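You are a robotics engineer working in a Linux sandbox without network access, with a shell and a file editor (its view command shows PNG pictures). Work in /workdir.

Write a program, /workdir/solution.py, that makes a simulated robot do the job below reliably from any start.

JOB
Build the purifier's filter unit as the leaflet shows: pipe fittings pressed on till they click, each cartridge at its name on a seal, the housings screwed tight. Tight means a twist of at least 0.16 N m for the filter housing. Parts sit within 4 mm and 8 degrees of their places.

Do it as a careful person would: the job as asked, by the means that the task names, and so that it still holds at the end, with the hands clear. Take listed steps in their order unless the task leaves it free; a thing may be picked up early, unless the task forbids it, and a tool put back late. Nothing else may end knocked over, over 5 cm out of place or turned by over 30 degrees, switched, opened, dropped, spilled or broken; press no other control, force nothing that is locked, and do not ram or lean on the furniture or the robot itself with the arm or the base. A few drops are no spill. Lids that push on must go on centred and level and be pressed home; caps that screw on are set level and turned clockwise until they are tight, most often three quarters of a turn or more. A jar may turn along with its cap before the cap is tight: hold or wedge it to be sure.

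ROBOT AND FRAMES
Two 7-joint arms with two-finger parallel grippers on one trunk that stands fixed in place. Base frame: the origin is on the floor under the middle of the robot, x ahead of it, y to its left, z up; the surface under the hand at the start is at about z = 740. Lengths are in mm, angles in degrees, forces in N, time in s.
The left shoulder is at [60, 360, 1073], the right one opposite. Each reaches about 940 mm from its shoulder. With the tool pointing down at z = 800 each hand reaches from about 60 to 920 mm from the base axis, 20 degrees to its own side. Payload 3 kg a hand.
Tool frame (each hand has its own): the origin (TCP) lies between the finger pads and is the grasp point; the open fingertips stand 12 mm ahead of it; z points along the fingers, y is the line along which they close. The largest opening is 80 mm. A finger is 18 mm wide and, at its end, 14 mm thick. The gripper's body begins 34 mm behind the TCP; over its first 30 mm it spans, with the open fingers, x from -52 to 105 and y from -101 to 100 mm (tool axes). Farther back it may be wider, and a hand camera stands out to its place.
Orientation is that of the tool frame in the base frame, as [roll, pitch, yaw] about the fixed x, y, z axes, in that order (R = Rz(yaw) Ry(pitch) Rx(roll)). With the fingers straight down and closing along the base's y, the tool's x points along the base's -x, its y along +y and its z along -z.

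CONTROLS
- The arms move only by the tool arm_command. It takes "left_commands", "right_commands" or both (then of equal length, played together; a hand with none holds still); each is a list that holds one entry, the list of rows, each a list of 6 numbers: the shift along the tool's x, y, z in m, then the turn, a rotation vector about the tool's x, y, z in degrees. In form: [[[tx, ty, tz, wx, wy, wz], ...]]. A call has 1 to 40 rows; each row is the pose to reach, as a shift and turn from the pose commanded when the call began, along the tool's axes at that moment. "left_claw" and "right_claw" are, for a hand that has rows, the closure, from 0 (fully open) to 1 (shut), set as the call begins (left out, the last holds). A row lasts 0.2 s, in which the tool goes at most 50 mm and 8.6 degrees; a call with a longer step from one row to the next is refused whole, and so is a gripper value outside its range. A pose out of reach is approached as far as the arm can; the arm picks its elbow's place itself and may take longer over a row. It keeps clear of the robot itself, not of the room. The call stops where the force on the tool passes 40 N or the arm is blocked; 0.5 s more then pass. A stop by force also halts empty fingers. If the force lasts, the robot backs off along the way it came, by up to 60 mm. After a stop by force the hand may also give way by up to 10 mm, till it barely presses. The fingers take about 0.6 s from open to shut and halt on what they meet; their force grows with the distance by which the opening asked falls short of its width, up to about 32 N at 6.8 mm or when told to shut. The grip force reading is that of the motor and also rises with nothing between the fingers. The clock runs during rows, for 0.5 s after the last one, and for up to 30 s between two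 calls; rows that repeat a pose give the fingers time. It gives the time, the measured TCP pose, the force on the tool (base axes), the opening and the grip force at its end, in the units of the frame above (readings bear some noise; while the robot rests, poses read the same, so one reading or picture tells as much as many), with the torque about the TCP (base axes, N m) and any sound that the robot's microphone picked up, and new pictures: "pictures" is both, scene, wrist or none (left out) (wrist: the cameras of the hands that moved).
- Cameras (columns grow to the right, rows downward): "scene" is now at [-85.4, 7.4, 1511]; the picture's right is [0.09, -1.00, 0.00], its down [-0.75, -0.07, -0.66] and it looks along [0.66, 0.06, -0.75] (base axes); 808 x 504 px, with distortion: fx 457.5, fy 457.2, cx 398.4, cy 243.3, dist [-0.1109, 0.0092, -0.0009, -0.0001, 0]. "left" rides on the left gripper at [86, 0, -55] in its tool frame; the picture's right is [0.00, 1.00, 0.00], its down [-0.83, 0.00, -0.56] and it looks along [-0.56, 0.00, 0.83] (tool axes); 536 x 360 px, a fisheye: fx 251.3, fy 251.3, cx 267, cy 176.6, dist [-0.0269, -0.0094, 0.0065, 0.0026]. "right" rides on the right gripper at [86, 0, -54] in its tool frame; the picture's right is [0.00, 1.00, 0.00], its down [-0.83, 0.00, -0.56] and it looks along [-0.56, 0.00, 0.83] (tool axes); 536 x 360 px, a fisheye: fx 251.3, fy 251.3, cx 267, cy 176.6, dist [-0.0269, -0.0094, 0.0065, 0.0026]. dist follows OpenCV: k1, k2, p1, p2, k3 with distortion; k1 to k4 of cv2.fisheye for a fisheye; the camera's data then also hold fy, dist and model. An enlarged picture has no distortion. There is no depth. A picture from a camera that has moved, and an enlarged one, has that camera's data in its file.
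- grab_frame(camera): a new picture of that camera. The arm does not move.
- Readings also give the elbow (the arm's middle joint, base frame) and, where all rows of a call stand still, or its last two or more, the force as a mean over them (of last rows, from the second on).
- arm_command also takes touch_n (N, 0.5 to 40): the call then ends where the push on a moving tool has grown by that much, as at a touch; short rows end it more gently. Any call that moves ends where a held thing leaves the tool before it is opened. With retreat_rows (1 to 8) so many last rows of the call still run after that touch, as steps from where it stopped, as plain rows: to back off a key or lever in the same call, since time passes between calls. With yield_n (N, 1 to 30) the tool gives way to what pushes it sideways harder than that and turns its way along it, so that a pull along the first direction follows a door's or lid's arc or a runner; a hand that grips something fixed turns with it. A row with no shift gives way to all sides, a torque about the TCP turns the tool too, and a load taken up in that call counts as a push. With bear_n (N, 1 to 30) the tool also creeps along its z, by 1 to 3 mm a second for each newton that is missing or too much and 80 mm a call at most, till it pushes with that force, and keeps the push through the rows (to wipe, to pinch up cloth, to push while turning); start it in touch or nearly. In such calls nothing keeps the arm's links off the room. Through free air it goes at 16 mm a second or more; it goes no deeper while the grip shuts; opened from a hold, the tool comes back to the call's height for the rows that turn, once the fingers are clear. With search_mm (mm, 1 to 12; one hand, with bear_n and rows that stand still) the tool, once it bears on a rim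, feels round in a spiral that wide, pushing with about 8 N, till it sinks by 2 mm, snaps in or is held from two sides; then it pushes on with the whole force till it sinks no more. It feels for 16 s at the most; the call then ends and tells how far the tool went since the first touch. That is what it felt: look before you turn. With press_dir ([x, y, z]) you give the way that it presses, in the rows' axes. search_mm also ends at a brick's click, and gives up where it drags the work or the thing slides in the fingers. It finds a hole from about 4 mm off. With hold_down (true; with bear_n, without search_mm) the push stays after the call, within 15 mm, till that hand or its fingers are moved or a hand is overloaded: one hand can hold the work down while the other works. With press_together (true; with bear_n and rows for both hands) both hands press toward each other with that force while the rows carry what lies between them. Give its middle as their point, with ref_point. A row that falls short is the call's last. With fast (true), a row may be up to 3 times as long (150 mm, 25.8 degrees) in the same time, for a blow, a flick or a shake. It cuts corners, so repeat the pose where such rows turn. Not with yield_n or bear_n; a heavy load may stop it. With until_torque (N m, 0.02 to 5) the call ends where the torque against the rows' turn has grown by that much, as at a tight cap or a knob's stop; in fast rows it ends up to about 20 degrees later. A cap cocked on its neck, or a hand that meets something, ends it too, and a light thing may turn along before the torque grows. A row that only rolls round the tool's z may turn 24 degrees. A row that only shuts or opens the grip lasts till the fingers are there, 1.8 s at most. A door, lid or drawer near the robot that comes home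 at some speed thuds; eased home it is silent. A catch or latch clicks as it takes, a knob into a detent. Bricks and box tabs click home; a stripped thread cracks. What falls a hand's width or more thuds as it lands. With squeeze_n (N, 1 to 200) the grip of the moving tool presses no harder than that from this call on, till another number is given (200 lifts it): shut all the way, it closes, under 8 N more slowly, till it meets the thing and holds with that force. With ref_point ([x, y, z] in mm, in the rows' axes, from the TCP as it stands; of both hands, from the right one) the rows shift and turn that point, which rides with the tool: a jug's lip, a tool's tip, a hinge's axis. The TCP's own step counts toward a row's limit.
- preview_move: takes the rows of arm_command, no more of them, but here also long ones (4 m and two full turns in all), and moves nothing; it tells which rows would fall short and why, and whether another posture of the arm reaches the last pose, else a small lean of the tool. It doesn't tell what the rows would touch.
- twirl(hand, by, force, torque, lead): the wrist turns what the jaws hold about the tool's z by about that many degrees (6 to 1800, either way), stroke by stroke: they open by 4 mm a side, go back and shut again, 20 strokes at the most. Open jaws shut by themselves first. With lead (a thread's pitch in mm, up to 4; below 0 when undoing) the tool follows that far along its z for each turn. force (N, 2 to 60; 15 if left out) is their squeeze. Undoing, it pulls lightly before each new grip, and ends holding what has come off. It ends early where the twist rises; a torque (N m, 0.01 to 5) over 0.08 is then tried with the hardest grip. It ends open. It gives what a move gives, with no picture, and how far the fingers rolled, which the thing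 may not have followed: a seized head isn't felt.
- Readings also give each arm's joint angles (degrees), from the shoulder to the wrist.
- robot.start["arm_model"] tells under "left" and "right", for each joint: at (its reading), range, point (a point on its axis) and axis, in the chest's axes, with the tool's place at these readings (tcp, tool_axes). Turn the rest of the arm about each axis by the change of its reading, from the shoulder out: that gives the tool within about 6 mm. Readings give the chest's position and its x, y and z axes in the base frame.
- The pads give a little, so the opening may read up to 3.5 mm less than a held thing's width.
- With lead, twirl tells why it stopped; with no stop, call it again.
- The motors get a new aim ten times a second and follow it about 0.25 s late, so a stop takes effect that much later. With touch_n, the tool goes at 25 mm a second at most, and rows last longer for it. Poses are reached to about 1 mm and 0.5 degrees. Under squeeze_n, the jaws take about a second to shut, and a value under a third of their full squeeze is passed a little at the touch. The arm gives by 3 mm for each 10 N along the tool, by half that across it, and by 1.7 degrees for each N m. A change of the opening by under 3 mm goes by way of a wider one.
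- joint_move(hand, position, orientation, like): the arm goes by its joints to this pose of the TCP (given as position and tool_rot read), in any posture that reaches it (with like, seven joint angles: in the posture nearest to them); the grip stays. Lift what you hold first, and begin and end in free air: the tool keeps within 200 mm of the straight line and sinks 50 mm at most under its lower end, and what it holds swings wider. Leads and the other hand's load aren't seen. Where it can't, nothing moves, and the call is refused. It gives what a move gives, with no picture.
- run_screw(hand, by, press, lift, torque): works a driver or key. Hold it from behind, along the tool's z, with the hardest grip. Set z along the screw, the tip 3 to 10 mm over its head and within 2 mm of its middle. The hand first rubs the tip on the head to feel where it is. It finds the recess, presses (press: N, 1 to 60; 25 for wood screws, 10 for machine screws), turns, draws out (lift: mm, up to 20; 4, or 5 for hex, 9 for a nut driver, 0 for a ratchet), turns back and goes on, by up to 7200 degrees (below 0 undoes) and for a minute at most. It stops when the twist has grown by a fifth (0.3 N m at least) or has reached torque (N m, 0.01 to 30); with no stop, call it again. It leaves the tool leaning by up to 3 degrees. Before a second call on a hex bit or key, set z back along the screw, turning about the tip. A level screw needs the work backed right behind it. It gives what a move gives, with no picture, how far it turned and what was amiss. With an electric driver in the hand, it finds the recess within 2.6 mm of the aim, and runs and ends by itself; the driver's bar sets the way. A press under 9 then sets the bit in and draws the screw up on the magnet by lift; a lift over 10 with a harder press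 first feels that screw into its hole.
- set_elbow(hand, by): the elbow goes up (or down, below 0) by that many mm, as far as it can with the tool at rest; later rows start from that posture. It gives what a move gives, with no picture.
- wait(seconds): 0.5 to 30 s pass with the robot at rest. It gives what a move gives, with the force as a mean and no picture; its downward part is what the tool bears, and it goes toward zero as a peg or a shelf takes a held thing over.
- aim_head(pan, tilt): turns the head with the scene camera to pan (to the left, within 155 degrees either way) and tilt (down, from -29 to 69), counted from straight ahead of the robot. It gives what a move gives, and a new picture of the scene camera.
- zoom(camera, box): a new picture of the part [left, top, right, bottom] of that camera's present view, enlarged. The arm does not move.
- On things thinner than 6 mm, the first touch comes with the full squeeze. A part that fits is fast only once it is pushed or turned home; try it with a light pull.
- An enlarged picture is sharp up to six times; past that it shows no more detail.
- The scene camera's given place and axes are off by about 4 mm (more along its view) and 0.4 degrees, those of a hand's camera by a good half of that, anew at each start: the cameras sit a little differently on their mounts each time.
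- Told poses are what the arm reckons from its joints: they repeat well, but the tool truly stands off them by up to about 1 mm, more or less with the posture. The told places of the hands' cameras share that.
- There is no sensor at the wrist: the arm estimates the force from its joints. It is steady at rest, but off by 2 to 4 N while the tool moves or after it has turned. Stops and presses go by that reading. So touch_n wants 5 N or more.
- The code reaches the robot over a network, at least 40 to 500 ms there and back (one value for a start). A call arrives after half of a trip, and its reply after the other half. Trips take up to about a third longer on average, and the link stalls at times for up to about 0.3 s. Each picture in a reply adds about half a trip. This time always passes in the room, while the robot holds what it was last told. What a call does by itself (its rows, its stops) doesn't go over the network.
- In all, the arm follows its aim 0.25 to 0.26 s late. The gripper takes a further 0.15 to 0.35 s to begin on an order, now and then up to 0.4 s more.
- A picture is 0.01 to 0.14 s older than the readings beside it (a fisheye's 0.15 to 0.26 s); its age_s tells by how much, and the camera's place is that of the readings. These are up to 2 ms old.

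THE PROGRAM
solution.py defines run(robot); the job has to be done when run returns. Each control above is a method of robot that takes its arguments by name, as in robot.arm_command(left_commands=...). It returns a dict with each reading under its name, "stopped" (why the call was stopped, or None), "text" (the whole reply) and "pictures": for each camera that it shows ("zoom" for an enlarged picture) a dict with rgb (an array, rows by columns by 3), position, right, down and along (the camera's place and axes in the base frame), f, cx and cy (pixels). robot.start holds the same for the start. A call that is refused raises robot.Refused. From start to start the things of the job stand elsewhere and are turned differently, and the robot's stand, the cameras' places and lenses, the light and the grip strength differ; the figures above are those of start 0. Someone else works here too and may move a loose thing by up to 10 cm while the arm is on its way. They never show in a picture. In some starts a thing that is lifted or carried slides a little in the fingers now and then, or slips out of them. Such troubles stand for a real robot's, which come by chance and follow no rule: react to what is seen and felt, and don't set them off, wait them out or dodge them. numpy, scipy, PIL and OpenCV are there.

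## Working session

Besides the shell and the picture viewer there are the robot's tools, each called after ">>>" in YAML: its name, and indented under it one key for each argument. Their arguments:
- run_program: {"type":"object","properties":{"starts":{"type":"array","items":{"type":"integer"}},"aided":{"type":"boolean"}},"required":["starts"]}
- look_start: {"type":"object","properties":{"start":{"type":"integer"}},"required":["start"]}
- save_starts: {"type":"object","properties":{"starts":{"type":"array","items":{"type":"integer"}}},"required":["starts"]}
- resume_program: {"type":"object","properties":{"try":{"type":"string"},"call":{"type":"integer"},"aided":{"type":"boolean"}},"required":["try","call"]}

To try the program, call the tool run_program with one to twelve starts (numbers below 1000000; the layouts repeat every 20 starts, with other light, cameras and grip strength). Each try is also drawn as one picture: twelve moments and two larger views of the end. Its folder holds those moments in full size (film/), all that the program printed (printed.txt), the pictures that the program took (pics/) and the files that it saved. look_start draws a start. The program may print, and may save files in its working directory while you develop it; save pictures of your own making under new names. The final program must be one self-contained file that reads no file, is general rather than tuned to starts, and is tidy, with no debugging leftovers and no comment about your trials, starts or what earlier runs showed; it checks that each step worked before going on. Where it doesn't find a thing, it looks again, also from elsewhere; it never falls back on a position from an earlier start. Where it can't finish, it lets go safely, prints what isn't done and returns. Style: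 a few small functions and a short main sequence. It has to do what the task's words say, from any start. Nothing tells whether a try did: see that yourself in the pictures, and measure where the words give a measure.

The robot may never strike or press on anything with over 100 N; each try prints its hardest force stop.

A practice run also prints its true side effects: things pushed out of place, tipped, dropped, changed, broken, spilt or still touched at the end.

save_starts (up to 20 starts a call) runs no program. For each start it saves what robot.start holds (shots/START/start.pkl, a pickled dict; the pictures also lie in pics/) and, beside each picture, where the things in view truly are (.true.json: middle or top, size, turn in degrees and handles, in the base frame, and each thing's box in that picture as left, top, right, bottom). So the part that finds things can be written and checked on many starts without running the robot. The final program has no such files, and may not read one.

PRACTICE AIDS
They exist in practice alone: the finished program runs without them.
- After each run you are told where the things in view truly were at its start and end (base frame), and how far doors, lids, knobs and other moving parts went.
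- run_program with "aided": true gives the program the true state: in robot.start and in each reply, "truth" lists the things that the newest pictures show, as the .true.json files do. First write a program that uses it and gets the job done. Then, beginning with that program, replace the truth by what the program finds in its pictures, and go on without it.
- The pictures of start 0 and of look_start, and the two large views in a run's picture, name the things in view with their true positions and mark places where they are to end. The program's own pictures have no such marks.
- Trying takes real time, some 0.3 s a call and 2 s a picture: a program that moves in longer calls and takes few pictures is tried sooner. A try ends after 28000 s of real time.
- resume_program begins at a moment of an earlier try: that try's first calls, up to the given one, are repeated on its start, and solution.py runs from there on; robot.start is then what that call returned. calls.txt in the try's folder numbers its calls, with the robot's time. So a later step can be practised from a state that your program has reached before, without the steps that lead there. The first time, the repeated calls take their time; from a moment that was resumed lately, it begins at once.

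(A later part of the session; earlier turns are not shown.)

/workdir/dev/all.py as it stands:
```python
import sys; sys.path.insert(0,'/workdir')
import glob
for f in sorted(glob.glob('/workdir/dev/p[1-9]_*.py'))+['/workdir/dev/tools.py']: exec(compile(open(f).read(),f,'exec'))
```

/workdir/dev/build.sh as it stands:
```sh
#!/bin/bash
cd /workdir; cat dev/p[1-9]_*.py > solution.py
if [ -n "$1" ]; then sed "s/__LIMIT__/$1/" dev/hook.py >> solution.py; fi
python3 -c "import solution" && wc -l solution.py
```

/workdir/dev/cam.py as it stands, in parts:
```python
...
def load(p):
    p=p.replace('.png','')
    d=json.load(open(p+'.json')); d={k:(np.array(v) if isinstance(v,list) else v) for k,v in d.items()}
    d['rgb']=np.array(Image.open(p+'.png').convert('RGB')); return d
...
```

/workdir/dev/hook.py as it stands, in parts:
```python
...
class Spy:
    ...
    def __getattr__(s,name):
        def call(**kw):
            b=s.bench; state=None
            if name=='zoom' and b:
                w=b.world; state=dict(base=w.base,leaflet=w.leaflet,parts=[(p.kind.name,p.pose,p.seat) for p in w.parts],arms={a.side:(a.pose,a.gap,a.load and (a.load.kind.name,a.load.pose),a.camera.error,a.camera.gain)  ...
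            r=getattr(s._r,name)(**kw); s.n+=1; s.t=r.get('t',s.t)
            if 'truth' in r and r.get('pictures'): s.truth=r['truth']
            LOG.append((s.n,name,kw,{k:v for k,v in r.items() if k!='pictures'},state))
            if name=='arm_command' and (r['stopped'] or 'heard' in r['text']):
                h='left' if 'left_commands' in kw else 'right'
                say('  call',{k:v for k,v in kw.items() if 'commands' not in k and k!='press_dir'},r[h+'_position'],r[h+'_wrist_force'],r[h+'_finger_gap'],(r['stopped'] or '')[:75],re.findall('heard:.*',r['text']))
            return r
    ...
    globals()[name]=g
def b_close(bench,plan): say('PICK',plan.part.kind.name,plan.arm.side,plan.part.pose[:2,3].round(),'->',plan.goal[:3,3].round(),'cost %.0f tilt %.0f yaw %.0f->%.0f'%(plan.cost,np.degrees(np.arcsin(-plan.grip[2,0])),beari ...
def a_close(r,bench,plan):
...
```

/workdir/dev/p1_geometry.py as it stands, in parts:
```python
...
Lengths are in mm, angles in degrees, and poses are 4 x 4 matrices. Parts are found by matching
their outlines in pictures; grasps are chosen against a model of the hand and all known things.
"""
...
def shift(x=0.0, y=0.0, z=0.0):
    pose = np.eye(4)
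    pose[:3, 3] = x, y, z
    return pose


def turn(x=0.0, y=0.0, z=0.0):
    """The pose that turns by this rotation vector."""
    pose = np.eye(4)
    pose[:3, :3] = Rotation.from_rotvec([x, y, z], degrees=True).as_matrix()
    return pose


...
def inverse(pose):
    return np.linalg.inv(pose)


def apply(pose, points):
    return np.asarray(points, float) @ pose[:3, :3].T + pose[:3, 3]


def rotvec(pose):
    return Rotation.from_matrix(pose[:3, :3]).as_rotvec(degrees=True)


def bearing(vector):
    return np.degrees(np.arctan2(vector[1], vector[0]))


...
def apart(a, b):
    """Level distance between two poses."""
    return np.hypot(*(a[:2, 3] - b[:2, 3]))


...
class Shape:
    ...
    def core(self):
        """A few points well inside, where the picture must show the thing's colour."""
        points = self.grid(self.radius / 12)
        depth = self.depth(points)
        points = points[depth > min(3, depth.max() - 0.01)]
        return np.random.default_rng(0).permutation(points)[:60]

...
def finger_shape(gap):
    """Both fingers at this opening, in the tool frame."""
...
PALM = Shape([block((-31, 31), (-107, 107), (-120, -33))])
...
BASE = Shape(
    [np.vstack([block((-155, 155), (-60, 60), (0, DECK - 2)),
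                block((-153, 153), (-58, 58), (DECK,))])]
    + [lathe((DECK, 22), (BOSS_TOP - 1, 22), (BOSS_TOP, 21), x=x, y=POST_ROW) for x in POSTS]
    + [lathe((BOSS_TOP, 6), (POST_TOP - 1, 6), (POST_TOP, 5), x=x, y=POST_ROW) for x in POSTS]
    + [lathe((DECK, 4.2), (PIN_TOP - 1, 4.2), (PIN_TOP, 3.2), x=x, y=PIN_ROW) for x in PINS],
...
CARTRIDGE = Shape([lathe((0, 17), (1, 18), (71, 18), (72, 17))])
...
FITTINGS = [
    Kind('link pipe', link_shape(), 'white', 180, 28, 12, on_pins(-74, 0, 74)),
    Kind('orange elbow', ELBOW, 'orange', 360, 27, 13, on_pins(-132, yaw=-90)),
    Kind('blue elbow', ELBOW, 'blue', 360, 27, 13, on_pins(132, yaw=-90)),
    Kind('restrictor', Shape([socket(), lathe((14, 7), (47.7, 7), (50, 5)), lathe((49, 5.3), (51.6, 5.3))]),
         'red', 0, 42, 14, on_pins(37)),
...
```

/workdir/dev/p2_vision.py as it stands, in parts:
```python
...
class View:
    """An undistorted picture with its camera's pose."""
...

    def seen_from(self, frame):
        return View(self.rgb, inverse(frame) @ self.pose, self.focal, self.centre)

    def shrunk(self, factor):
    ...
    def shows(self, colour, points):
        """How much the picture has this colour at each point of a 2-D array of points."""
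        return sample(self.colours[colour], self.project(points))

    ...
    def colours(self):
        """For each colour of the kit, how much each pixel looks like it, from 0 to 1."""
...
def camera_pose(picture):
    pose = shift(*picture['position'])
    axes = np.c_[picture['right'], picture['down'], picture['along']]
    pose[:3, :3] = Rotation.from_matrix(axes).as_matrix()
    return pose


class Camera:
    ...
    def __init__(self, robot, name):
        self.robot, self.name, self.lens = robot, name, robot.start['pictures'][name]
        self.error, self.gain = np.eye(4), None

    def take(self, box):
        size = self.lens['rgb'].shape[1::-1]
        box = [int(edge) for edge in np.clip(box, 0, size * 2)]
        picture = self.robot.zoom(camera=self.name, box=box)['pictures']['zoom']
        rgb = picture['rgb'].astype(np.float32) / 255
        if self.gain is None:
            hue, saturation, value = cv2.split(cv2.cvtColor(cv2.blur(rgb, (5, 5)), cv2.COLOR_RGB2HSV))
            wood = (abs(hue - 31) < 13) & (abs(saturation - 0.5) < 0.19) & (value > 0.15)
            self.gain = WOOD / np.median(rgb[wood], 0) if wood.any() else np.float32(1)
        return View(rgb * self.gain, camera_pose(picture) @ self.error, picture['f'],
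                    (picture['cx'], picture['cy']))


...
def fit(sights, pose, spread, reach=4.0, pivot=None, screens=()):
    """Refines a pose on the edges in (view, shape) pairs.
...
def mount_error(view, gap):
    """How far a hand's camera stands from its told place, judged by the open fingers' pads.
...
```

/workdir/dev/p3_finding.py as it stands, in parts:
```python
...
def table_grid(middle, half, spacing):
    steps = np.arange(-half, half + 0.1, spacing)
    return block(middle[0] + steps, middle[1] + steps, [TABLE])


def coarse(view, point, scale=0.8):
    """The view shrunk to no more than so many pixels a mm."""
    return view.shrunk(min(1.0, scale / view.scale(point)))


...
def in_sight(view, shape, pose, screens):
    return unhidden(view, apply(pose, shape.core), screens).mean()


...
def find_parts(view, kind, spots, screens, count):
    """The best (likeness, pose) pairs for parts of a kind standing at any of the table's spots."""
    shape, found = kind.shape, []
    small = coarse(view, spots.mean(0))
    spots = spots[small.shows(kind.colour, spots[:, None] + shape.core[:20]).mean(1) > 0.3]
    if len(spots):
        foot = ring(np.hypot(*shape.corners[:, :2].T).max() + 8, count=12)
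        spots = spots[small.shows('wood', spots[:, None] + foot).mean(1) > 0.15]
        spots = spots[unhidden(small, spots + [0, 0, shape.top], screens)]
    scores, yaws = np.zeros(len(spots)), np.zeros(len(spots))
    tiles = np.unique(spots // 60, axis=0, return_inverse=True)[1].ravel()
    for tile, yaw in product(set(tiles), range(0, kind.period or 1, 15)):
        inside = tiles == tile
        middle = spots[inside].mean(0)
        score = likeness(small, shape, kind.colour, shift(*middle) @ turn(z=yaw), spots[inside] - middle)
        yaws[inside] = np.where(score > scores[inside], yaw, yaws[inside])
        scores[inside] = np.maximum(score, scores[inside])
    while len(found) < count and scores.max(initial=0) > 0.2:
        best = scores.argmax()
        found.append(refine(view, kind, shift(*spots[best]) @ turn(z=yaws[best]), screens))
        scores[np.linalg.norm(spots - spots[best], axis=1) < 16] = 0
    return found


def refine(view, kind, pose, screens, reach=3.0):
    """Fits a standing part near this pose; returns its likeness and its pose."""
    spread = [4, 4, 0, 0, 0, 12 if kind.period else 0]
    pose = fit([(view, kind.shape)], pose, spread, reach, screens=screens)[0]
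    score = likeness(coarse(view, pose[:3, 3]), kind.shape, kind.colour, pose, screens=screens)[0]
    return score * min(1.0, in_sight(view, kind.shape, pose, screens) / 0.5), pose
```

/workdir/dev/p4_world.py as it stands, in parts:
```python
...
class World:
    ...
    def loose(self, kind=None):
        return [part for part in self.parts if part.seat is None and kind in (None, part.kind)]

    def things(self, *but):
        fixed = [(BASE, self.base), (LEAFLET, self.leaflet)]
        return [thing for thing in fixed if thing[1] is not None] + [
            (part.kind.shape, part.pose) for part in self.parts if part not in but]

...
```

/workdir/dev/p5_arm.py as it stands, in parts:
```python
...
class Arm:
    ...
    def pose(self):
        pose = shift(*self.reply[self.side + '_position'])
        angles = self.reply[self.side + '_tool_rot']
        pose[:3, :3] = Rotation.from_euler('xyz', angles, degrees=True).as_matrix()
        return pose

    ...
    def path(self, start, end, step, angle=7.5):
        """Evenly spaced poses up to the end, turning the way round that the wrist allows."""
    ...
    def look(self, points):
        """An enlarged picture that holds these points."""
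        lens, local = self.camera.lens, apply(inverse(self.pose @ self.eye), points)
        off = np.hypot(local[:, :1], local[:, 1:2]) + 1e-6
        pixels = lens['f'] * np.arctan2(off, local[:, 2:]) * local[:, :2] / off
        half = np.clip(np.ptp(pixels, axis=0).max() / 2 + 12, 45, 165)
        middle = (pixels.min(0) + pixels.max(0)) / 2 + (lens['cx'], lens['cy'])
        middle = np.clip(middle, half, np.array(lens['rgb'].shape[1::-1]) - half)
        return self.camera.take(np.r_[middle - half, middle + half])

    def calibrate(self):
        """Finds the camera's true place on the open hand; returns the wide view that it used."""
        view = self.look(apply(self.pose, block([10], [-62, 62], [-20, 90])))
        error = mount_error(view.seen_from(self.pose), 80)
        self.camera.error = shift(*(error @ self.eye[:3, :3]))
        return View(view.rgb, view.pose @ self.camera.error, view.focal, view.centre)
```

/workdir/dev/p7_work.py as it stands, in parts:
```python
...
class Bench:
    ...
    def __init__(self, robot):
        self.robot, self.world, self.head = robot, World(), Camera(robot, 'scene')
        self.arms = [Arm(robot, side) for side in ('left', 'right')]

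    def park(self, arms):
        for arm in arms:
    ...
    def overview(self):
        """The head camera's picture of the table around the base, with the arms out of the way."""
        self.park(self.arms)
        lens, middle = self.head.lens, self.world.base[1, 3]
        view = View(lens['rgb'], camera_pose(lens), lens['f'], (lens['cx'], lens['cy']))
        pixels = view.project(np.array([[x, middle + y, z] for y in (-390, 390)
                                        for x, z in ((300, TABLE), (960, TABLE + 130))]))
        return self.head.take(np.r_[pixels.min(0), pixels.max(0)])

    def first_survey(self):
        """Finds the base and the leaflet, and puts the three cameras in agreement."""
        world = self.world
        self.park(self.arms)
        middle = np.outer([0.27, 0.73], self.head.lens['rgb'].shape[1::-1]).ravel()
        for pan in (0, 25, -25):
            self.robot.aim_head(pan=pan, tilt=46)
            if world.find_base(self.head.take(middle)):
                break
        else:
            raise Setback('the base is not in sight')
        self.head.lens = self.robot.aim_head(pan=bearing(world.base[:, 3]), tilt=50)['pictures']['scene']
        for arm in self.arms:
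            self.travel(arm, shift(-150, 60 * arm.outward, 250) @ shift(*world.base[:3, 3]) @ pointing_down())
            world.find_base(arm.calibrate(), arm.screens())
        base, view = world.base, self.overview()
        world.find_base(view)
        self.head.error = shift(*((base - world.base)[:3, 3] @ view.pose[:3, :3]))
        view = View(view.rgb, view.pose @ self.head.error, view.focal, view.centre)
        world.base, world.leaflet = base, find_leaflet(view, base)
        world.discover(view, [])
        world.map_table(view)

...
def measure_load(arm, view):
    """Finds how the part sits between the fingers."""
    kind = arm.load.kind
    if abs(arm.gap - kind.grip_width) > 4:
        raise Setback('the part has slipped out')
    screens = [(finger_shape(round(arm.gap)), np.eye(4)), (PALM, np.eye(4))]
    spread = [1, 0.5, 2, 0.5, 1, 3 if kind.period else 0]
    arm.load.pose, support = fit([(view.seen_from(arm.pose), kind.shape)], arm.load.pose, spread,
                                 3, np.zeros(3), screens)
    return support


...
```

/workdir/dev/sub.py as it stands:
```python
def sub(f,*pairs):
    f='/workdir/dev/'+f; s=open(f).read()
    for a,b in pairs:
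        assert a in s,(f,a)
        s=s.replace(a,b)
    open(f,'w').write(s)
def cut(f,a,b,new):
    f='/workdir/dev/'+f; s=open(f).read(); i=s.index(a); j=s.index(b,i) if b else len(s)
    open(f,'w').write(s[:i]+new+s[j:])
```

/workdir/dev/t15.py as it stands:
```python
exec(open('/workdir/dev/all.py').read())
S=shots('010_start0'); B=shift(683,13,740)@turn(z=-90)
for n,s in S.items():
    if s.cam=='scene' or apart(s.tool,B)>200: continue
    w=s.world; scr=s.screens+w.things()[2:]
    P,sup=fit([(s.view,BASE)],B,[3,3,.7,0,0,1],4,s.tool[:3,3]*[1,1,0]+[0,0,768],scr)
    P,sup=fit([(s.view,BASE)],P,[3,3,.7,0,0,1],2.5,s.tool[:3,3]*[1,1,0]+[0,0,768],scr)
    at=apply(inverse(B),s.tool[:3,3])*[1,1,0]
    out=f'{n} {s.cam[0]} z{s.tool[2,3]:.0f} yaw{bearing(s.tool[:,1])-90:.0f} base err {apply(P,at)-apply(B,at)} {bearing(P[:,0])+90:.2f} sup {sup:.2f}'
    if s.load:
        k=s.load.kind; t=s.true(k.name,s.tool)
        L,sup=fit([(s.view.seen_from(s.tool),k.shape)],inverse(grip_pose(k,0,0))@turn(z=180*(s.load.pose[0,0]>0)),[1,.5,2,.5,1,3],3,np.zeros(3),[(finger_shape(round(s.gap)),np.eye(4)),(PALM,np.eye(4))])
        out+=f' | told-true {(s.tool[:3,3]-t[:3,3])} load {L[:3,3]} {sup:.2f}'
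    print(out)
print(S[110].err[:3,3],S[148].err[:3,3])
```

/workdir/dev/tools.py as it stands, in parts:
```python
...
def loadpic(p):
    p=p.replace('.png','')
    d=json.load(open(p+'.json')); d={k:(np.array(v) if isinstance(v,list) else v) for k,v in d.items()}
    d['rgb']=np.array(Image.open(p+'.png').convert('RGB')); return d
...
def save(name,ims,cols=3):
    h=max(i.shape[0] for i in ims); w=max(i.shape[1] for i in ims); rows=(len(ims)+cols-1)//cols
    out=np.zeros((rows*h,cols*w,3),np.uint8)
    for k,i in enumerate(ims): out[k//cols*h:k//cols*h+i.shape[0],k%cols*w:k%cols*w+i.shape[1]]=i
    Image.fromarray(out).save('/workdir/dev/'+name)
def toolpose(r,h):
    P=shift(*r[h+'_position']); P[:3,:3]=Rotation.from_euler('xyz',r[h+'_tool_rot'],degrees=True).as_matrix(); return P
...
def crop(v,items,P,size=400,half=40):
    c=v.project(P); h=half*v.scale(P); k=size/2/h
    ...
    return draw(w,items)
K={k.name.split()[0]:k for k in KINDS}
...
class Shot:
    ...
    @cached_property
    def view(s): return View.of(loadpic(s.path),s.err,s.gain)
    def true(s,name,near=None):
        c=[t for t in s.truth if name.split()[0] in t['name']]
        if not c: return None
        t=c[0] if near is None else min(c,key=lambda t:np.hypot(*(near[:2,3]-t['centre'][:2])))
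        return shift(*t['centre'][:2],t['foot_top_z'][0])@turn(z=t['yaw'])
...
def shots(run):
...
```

View /workdir/dev/a.png

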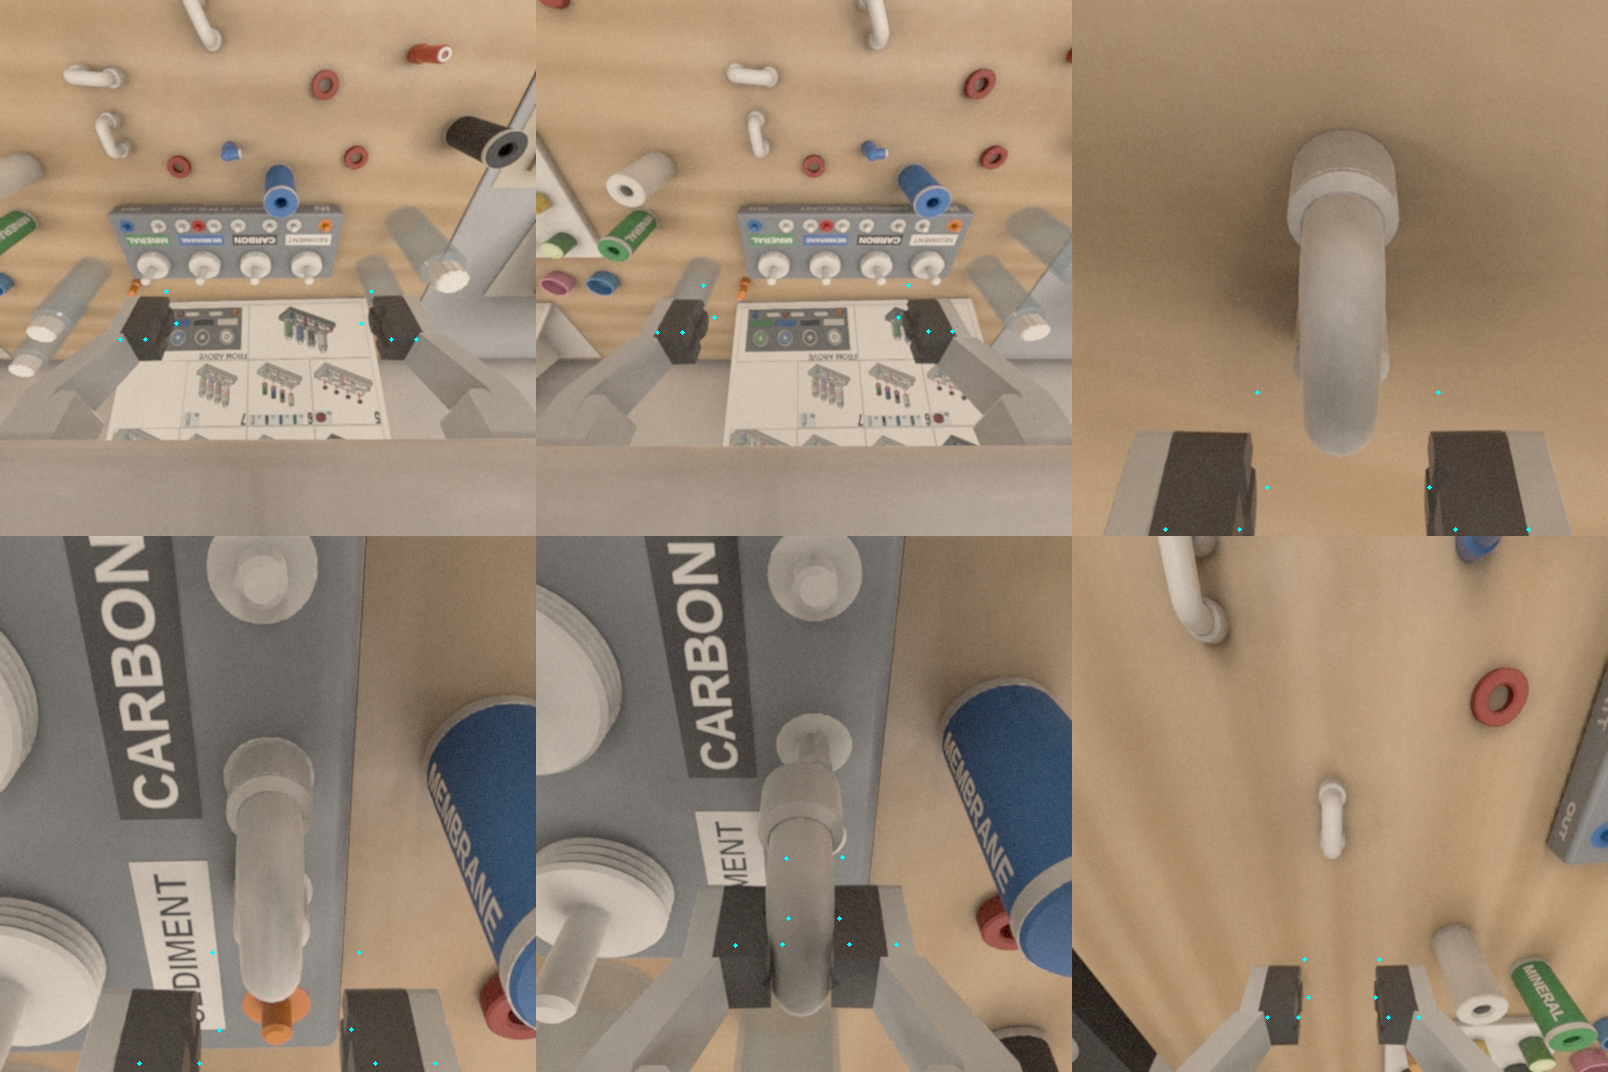

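```bash
cd /workdir; cat > dev/t16.py <<'EOF'
exec(open('/workdir/dev/all.py').read())
S=shots('010_start0')
A=[];b=[]
for n,s in S.items():
    if s.cam!='right': continue
    d=json.load(open(s.path.replace('.png','.json'))); C=inverse(s.tool)@camera_pose(d)
    r=rotvec(inverse(shift()@turn(-26.8,-26.78,87.16))@C)
    if n%3==1: print(n,'yaw %.0f'%(bearing(s.tool[:,1])-90),s.tool[:3,3],C[:3,3],r)
    A.append(np.c_[np.eye(3),s.tool[:3,:3].T]); b.append(C[:3,3])
A=np.vstack(A); b=np.concatenate(b); x=np.linalg.lstsq(A,b,rcond=1e-2)[0]; print(x,np.std(A@x-b))
for st in range(0,20,2):
    r=pickle.load(open(f'shots/{st}/start.pkl','rb'))
    print(st,[ (inverse(toolpose(r,h))@camera_pose(r['pictures'][h]))[:3,3] for h in ('left','right')],[rotvec(inverse(turn(-26.8,-26.78,87.16))@inverse(toolpose(r,h))@camera_pose(r['pictures'][h])) for h in ('left','right')])
EOF
python3 dev/t16.py
```

```text
10 yaw 0 [536.5 -48.4 990. ] [ 84.9   1.5 -55.7] [ 0.  0. -0.]
43 yaw 84 [422.4  21.3 890. ] [ 84.61  -0.9  -55.65] [-0.07  0.02 -0.02]
46 yaw 84 [422.5  20.1 793. ] [ 84.33  -0.73 -55.59] [ 0.    0.01 -0.06]
52 yaw -270 [642.3  86.1 910. ] [ 84.3   -1.11 -55.6 ] [-0.   -0.05 -0.03]
55 yaw 90 [643.3  86.8 814.5] [ 84.4   -0.94 -55.5 ] [0.   0.03 0.02]
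73 yaw 84 [422.2  19.9 890.3] [ 84.55  -0.68 -55.64] [-0.02 -0.03 -0.01]
76 yaw 84 [421.1  19.2 792.4] [ 84.32  -0.85 -55.7 ] [-0.02 -0.07 -0.01]
82 yaw 90 [641.8  86.4 910.9] [ 84.5   -0.94 -55.45] [-0.06  0.02  0.01]
85 yaw -270 [643.6  87.8 814.4] [ 84.32  -0.71 -55.99] [-0.04 -0.06 -0.04]
91 yaw 84 [418.5  19.8 779.1] [ 84.36  -1.17 -55.5 ] [-0.05  0.   -0.07]
121 yaw 5 [ 530.9 -103.4  889.8] [ 84.71   1.22 -55.65] [-0.    0.01 -0.04]
124 yaw 5 [ 532.7 -103.9  793. ] [ 84.54   1.13 -55.65] [ 0.05  0.01 -0.06]
130 yaw -270 [642.3  13.6 910.1] [ 84.5   -0.97 -55.56] [-0.02  0.03 -0.04]
133 yaw 89 [643.8  13.7 815.1] [ 84.49  -0.92 -55.15] [-0.03  0.01 -0.02]
139 yaw 84 [418.9  19.8 778.1] [ 84.58  -0.88 -55.45] [-0.02 -0.03 -0.02]
157 yaw 84 [ 468.5 -102.8  888.4] [ 84.7   -0.71 -55.7 ] [-0.05 -0.03 -0.04]
166 yaw 84 [ 468.1 -102.5  889.9] [ 84.36  -1.07 -55.8 ] [-0.08  0.05 -0.04]
[ 85.74  -0.04 -27.91   0.98   1.29  27.71] 0.18417151005532786
0 [array([ 87.01,   0.5 , -54.45]), array([ 84.6,   0.8, -55.4])] [array([ 0.04,  0.02, -0.04]), array([-0.02,  0.03, -0.  ])]
2 [array([ 86.99,   0.65, -54.65]), array([ 84.9,   1.1, -55.5])] [array([-0.01, -0.08, -0.04]), array([ 0.04, -0.07, -0.08])]
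4 [array([ 85.4 ,   1.9 , -54.65]), array([ 84. ,  -0.9, -55.8])] [array([ 0.01,  0.04, -0.05]), array([ 0.05,  0.04, -0.13])]
6 [array([ 84.7,   1.3, -54.5]), array([ 84.5,  -1.2, -55.7])] [array([ 0.01, -0.01, -0.05]), array([ 0.05, -0.03, -0.05])]
8 [array([ 87.  ,   0.85, -54.5 ]), array([ 84.4 ,   1.15, -55.5 ])] [array([-0.06, -0.08, -0.1 ]), array([-0.08, -0.07, -0.09])]
10 [array([ 85.19,  -1.  , -54.35]), array([ 86.8 ,  -0.05, -55.55])] [array([-0.09,  0.06,  0.03]), array([-0.05,  0.01,  0.04])]
12 [array([ 86.8,   0.4, -54.6]), array([ 84.6,   1.1, -55.6])] [array([ 0.01, -0.02, -0.05]), array([ 0.02, -0.02, -0.04])]
14 [array([ 86.8,   0.4, -54.3]), array([ 84.9,   0.8, -55.4])] [array([-0.05,  0.02, -0.08]), array([-0.03,  0.02, -0.12])]
16 [array([ 86.9,   0.9, -54.6]), array([ 84.4,   0.4, -55.6])] [array([ 0.02,  0.06, -0.17]), array([ 0.07,  0.09, -0.19])]
18 [array([ 85.1,  -1.2, -54.5]), array([ 87. ,  -0.4, -55.7])] [array([ 0.01, -0.02, -0.14]), array([-0.01, -0.03, -0.17])]
```

```bash
cd /workdir; cat > dev/t17.py <<'EOF'
exec(open('/workdir/dev/all.py').read())
E=[]
for d in sorted(glob.glob('runs/006_*')):
    Z=sorted(glob.glob(d+'/pics/*zoom.png')); T,log=pickle.load(open(d+'/log.pkl','rb')); log=dict(log)
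    t=[t for t in T if 'base' in t['name']][0]; B=shift(*t['centre'][:2],740)@turn(z=t['yaw'])
    for k,h in enumerate(('left','right')):
        tp=toolpose(log['open '+h],h); v=View.of(loadpic(Z[3+k])); w=v.seen_from(tp); eye=w.eye+mount_error(w,80)
        v.pose[:3,3]=apply(tp,eye)
        P=B
        for reach in (5,2.5): P,sup=fit([(v,BASE)],P,[5,5,5,0,0,2],reach,None,[(finger_shape(80),tp),(PALM,tp)])
        e=(P-B)[:3,3]@tp[:3,:3]; E.append(np.r_[eye,e]); print(d[-7:],h[0],eye,'err in tool',e,round(sup,2),'yaw %.0f'%(bearing(tp[:,1])-90))
print(np.mean(E,0),np.std(E,0))
EOF
python3 dev/t17.py
```

```text
_start0 l [ 83.66  -0.28 -54.31] err in tool [-1.59 -0.47  0.24] 0.92 yaw 0
_start0 r [ 84.39   1.4  -53.16] err in tool [-1.11  0.22  1.06] 0.91 yaw -0
_start1 l [ 82.6    0.54 -51.04] err in tool [-1.88 -1.19  1.45] 0.98 yaw 0
_start1 r [ 88.2   -0.29 -59.29] err in tool [-0.79  0.93  1.32] 0.93 yaw 0
start10 l [ 84.85   0.99 -57.82] err in tool [ 0.51 -1.43  1.35] 0.96 yaw 0
start10 r [ 85.53  -1.46 -56.68] err in tool [ 1.41  0.93 -2.01] 0.86 yaw 0
start12 l [ 85.89   2.76 -56.24] err in tool [-1.73 -0.59  1.03] 0.91 yaw -0
start12 r [ 86.33  -0.46 -56.62] err in tool [0.38 1.41 1.19] 0.92 yaw -0
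start13 l [ 86.66  -1.04 -53.11] err in tool [-2.97 -1.38  0.21] 0.93 yaw 0
start13 r [ 88.3   -1.19 -54.82] err in tool [-2.89  0.26  0.29] 0.87 yaw -0
start14 l [ 83.35  -0.89 -55.65] err in tool [-1.98 -1.36 -0.87] 0.93 yaw 0
start14 r [ 87.04   3.17 -56.68] err in tool [-1.59  0.71  0.74] 0.96 yaw 0
start16 l [ 86.36  -0.1  -52.92] err in tool [-4.06 -0.58 -0.98] 0.96 yaw -0
start16 r [ 85.43   0.61 -54.69] err in tool [-1.6   0.61  2.55] 0.91 yaw -0
start17 l [ 84.63  -0.29 -51.62] err in tool [-1.01 -2.77 -0.69] 0.94 yaw -0
start17 r [ 87.46   3.33 -58.37] err in tool [-2.63  1.22  1.48] 0.83 yaw 0
start18 l [ 87.42   1.55 -54.77] err in tool [-3.11 -1.12  1.8 ] 0.92 yaw 0
start18 r [ 83.55   1.48 -53.78] err in tool [-3.74  0.18  1.49] 0.92 yaw 0
_start3 l [ 85.84   0.53 -55.2 ] err in tool [-1.45 -2.9   1.05] 0.87 yaw 0
_start3 r [ 83.64   0.75 -52.93] err in tool [-1.49  1.62 -0.78] 0.93 yaw -0
_start5 l [ 85.06   0.55 -55.86] err in tool [-2.33 -1.18 -0.58] 0.9 yaw 0
_start5 r [ 83.31   0.63 -53.02] err in tool [-2.2  -0.42 -1.02] 0.92 yaw 0
_start9 l [ 86.68   0.11 -56.5 ] err in tool [-1.52 -1.1  -0.29] 0.89 yaw -0
_start9 r [ 84.69   3.02 -53.44] err in tool [-1.85 -1.18  1.41] 0.9 yaw -0
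[ 85.45   0.64 -54.94  -1.72  -0.4    0.48] [1.6  1.35 2.06 1.24 1.2  1.12]
```

```bash
cd /workdir/dev; python3 - <<'EOF'
from sub import *
sub('p2_vision.py',('''    def seen_from(self, frame):
        return View(self.rgb, inverse(frame) @ self.pose, self.focal, self.centre)
''','''    def placed(self, pose):
        return View(self.rgb, pose, self.focal, self.centre)
'''),
('''        self.error, self.gain = np.eye(4), None
''','''        self.gain = None
'''),
('''        return View(rgb * self.gain, camera_pose(picture) @ self.error, picture['f'],
                    (picture['cx'], picture['cy']))''','''        return View(rgb * self.gain, camera_pose(picture), picture['f'], (picture['cx'], picture['cy']))'''))
sub('p5_arm.py',('''        return self.camera.take(np.r_[middle - half, middle + half])''','''        return self.camera.take(np.r_[middle - half, middle + half]).placed(self.pose @ self.eye)'''),
('''        error = mount_error(view.seen_from(self.pose), 80)
        self.camera.error = shift(*(error @ self.eye[:3, :3]))
        return View(view.rgb, view.pose @ self.camera.error, view.focal, view.centre)''','''        self.eye = shift(*mount_error(view.placed(self.eye), 80)) @ self.eye
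        return view.placed(self.pose @ self.eye)'''))
sub('p7_work.py',('''        return self.head.take(np.r_[pixels.min(0), pixels.max(0)])''','''        view = self.head.take(np.r_[pixels.min(0), pixels.max(0)])
        return view.placed(self.head_error @ view.pose)'''),
('''        self.head.error = shift(*((base - world.base)[:3, 3] @ view.pose[:3, :3]))
        view = View(view.rgb, view.pose @ self.head.error, view.focal, view.centre)
''','''        self.head_error = shift(*(base - world.base)[:3, 3])
        view = view.placed(self.head_error @ view.pose)
'''),
('''        self.arms = [Arm(robot, side) for side in ('left', 'right')]
''','''        self.arms = [Arm(robot, side) for side in ('left', 'right')]
        self.head_error = np.eye(4)
'''),('view.seen_from(arm.pose)','view.placed(arm.eye)'))
sub('hook.py',('a.camera.error,a.camera.gain','a.eye,a.camera.gain'),('b.head.error','b.head_error'))
sub('tools.py',("    def view(s): return View.of(loadpic(s.path),s.err,s.gain)","""    def view(s):
        v=View.of(loadpic(s.path),np.eye(4),s.gain)
        if s.cam=='scene': return v.placed(s.err@v.pose)
        if abs(s.err[0,3])<20: s.err=shift(*{'left':(83.57,-.14,-54.3),'right':(84.5,1.5,-53.2)}[s.cam])@turn(-26.8,-26.78,87.16)
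        return v.placed(s.tool@s.err)"""),("KN=","View.seen_from=lambda s,f: s.placed(inverse(f)@s.pose)\nKN="))
EOF
cd ..; sed -i 's/\[1,.5,2,.5,1,3\]/[2,1.5,2,.5,1,3]/' dev/t15.py; python3 dev/t15.py
```

```text
7 l z991 yaw0 base err [ 0.35 -1.14  0.13] 0.27 sup 0.84
10 r z990 yaw0 base err [ 0.62 -0.39 -0.68] 0.03 sup 0.89
23 r z910 yaw89 base err [ 0.45  0.3  -0.54] -0.08 sup 0.95 | told-true [ 0.1  0.4 28.2] load [-0.43 -0.28 28.02] 0.89
26 r z814 yaw89 base err [ 0.31  0.63 -0.1 ] 0.14 sup 0.99 | told-true [ 0.  -0.3 28.1] load [ 0.26  0.07 26.67] 0.93
52 r z910 yaw-270 base err [ 0.3   0.07 -0.29] 0.00 sup 0.95 | told-true [ 0.3  1.1 28. ] load [ 0.4  -0.24 27.14] 0.82
55 r z814 yaw90 base err [0.28 0.54 0.27] 0.20 sup 0.99 | told-true [ 0.3  0.8 27.5] load [ 0.97  0.02 26.25] 0.94
82 r z911 yaw90 base err [ 0.1  -0.29 -0.2 ] 0.08 sup 0.95 | told-true [-0.2  1.4 27.9] load [ 0.59 -0.24 27.72] 0.93
85 r z814 yaw-270 base err [-0.19  0.48  0.01] 0.11 sup 0.96 | told-true [ 0.6  0.8 27.4] load [ 1.14  0.07 26.52] 0.90
107 r z912 yaw90 base err [-0.02 -0.39 -0.26] 0.05 sup 0.95 | told-true [-0.2  0.8 28.6] load [ 0.94 -0.29 27.76] 0.91
110 r z815 yaw90 base err [-0.19  0.25  0.23] 0.26 sup 0.99 | told-true [-0.3  0.8 27.8] load [ 1.44 -0.01 26.63] 0.94
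117 r z826 yaw89 base err [-0.47 -0.01  0.18] 0.21 sup 0.95
121 r z890 yaw5 base err [ 1.95 -0.72 -0.93] 0.19 sup 0.95
124 r z793 yaw5 base err [0. 0. 0.] 0.00 sup 0.00
130 r z910 yaw-270 base err [ 0.3 -0.2 -0.4] 0.10 sup 0.95 | told-true [ 0.3 -0.4 28.1] load [-0.86 -0.14 27.85] 0.88
133 r z815 yaw89 base err [ 0.18  0.62 -0.43] 0.06 sup 0.89 | told-true [-0.2 -0.3 28.1] load [-0.58 -0.08 27.28] 0.96
[ 84.5   1.5 -53.2] [-0.94  2.58  1.8 ]
```

```bash
cd /workdir; cat > dev/t18.py <<'EOF'
exec(open('/workdir/dev/all.py').read())
S=shots(sys.argv[1])
for n in (map(int,sys.argv[2:]) if len(sys.argv)>2 else S):
    s=S[n]; w=s.world; out=[]
    if w.base is None: continue
    for part in w.loose():
        others=w.things(part)+s.screens
        if in_sight(s.view,part.kind.shape,part.pose,others)>0.7:
            found=find_parts(s.view,part.kind,table_grid(part.pose[:3,3],15,2.5),others,1)+[refine(s.view,part.kind,part.pose,others)]
            sc,P=max(found,key=lambda e:e[0]); t=s.true(part.kind.name,P)
            out.append('%s %.2f%s'%(part.kind.name[:4],sc,'' if t is None else ' (%.1f)'%apart(t,P)))
    print(n,s.cam[0],', '.join(out))
EOF
python3 dev/t18.py 010_start0 14 17 23 26 41 43 46 121 124 148 151 153 157
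```

```text
14 r seal 0.86 (1.7), seal 0.93 (0.6), seal 0.92 (0.8), memb 0.84 (0.8), carb 0.78 (9.2), rest 0.82, blue 0.82, link 0.84 (1.0), link 0.74 (1.5), link 0.75 (1.5)
17 r link 0.85 (1.0)
23 r seal 0.92 (0.8), seal 0.94 (0.2), seal 0.93 (0.7), memb 0.93 (0.6), carb 0.76 (1.1), rest 0.79, hous 0.64 (1.3), blue 0.77
26 r memb 0.90 (0.4)
41 r link 0.82 (0.7)
43 r seal 0.92 (1.2), seal 0.92 (1.0), memb 0.89 (1.2), rest 0.81, blue 0.85, link 0.82 (1.0)
46 r link 0.83 (0.7)
121 r seal 0.93 (0.8), sedi 0.84 (0.9), blue 0.89, mine 0.57 (1.2), link 0.73 (2.3), link 0.83 (1.2)
124 r link 0.83 (1.2)
148 l seal 0.94 (0.6), sedi 0.81 (1.7), mine 0.58 (1.4), link 0.41 (3.7)
151 s seal 0.94 (5.2), seal 0.94 (1.5), seal 0.94 (1.4), seal 0.94 (1.2), memb 0.89 (0.6), sedi 0.87 (4.2), carb 0.86 (7.8), hous 0.83 (3.0), oran 0.82, rest 0.80, hous 0.79 (4.0), hous 0.83 (5.4), hous 0.78 (4.0), blue 0.77, mine 0.81 (4.5), link 0.73 (1.8)
153 r seal 0.93 (1.0), seal 0.92 (1.2), link 0.53 (0.4), link 0.72 (1.2)
157 r seal 0.93 (1.0), seal 0.92 (1.4), link 0.70 (1.4), link 0.56 (0.5)
```

```bash
cd /workdir; cat > dev/t19.py <<'EOF'
exec(open('/workdir/dev/all.py').read())
S=shots('010_start0'); ims=[]
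for n in (148,153,157):
    s=S[n]; L=s.true('link',shift(470,-103)); k=FITTINGS[0]
    sc,P=refine(s.view,k,L,s.screens); print(sc,(P-L)[:3,3])
    c=apply(L,[0,0,17]); ims+=[crop(s.view,[],c,400,35),crop(s.view,[(k.shape,P)],c,400,35)]
    sm=coarse(s.view,c); ims.append(crop(View(np.dstack([sm.colours['white']]*3),sm.pose,sm.focal,sm.centre),[],c,400,35))
s=S[148]; L=s.true('mineral'); sc,P=refine(s.view,K['mineral'],L,s.screens); c=apply(L,[0,0,36]);ims+=[crop(s.view,[(CARTRIDGE,P)],c,400,70)]
s=S[151]; L=s.true('carbon'); sc,P=refine(s.view,K['carbon'],L,s.screens); c=apply(L,[0,0,36]);ims+=[crop(s.view,[(CARTRIDGE,P)],c,400,70),crop(s.view,[(CARTRIDGE,L)],c,400,70)]
save('a.png',ims,3)
EOF
python3 dev/t19.py
```

```text
0.8546157038841965 [-0.17 -1.53  0.  ]
0.8035383033458592 [1.06 0.98 0.  ]
0.7948540419910073 [1.1  1.17 0.  ]
```

View /workdir/dev/a.png

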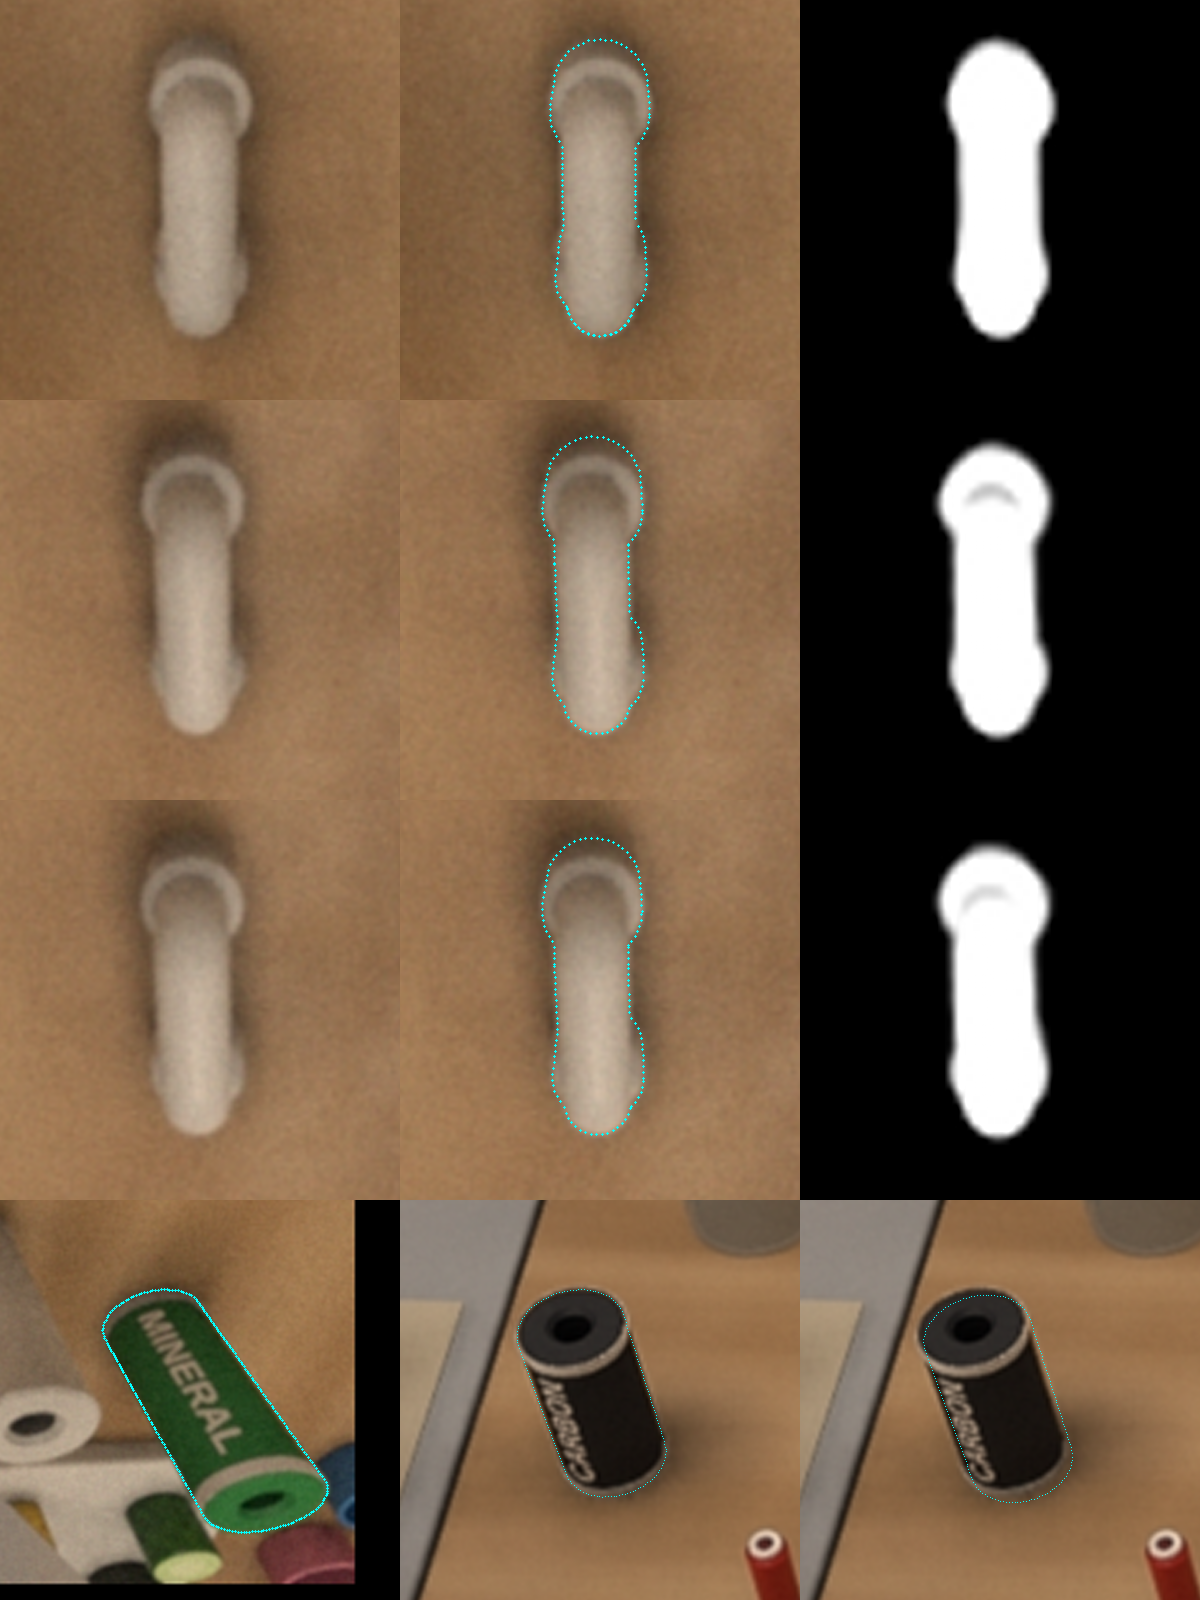

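```bash
cd /workdir; cat > dev/t19.py <<'EOF'
exec(open('/workdir/dev/all.py').read())
S=shots('010_start0'); ims=[]
for n in (148,153):
    s=S[n]; w=s.world; k=FITTINGS[0]
    for part in w.loose(k):
        others=w.things(part)+s.screens
        print(n,part.pose[:2,3],bearing(part.pose[:,0]),in_sight(s.view,k.shape,part.pose,others))
        for sc,P in find_parts(s.view,k,table_grid(part.pose[:3,3],15,2.5),others,1)+[refine(s.view,k,part.pose,others)]: print('  ',sc,P[:2,3],bearing(P[:,0]))
    print([(t['centre'],t['yaw']) for t in s.truth if 'link' in t['name']])
EOF
python3 dev/t19.py
```

```text
148 [ 473.6  -102.72] 85.45273614915445 1.0
   0.19950855509996823 [ 461.05 -106.67] 119.38742995871968
   0.4056995310523615 [ 473.73 -102.97] 86.85466187515826
148 [422.45  20.98] 83.87946643494091 0.5
   0.7078379250365484 [418.39  17.  ] 86.68727897538156
   0.3971250573369627 [421.73  20.7 ] 82.66390349662271
[([420.0, 20.0, 757.0], 84.0), ([640.0, 87.0, 785.0], 89.0), ([470.0, -103.0, 757.0], -95.0)]
153 [418.48  21.56] 83.50647766839731 0.95
   0.532017940162365 [420.27  20.24] 84.08950546691379
153 [ 467.97 -102.45] 84.39275822391757 1.0
   0.23563111916745266 [462.52 -98.33] 49.87858241280033
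   0.718693521875091 [ 469.92 -101.76] 80.92904525772879
[([420.0, 20.0, 757.0], 84.0), ([640.0, 87.0, 785.0], 89.0), ([470.0, -103.0, 757.0], -95.0)]
```

```bash
cd /workdir/dev; python3 - <<'EOF'
from sub import *
sub('p3_finding.py',('''    spots = spots[small.shows(kind.colour, spots[:, None] + shape.core[:20]).mean(1) > 0.3]
''','''    probes = [apply(turn(z=yaw), shape.core[:20]) for yaw in range(0, kind.period or 1, 45)]
    spots = spots[np.any([small.shows(kind.colour, spots[:, None] + p).mean(1) > 0.4 for p in probes], 0)]
'''))
sub('p7_work.py',('[1, 0.5, 2, 0.5, 1, 3 if','[2, 1, 2, 0.5, 1, 3 if'))
EOF
cd ..; python3 dev/t19.py; dev/build.sh 99
```

```text
148 [ 473.6  -102.72] 85.45273614915445 1.0
   0.8541111521665047 [ 469.83 -104.54] 85.4364885000603
   0.4056995310523615 [ 473.73 -102.97] 86.85466187515826
148 [422.45  20.98] 83.87946643494091 0.5
   0.7078379250365484 [418.39  17.  ] 86.68727897538156
   0.3971250573369627 [421.73  20.7 ] 82.66390349662271
[([420.0, 20.0, 757.0], 84.0), ([640.0, 87.0, 785.0], 89.0), ([470.0, -103.0, 757.0], -95.0)]
153 [418.48  21.56] 83.50647766839731 0.95
   0.41411563799826157 [419.81  11.64] 91.38807205162573
   0.532017940162365 [420.27  20.24] 84.08950546691379
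153 [ 467.97 -102.45] 84.39275822391757 1.0
   0.7678328136471638 [471.32 -99.13] 85.27819029753829
   0.718693521875091 [ 469.92 -101.76] 80.92904525772879
[([420.0, 20.0, 757.0], 84.0), ([640.0, 87.0, 785.0], 89.0), ([470.0, -103.0, 757.0], -95.0)]
1367 solution.py
```

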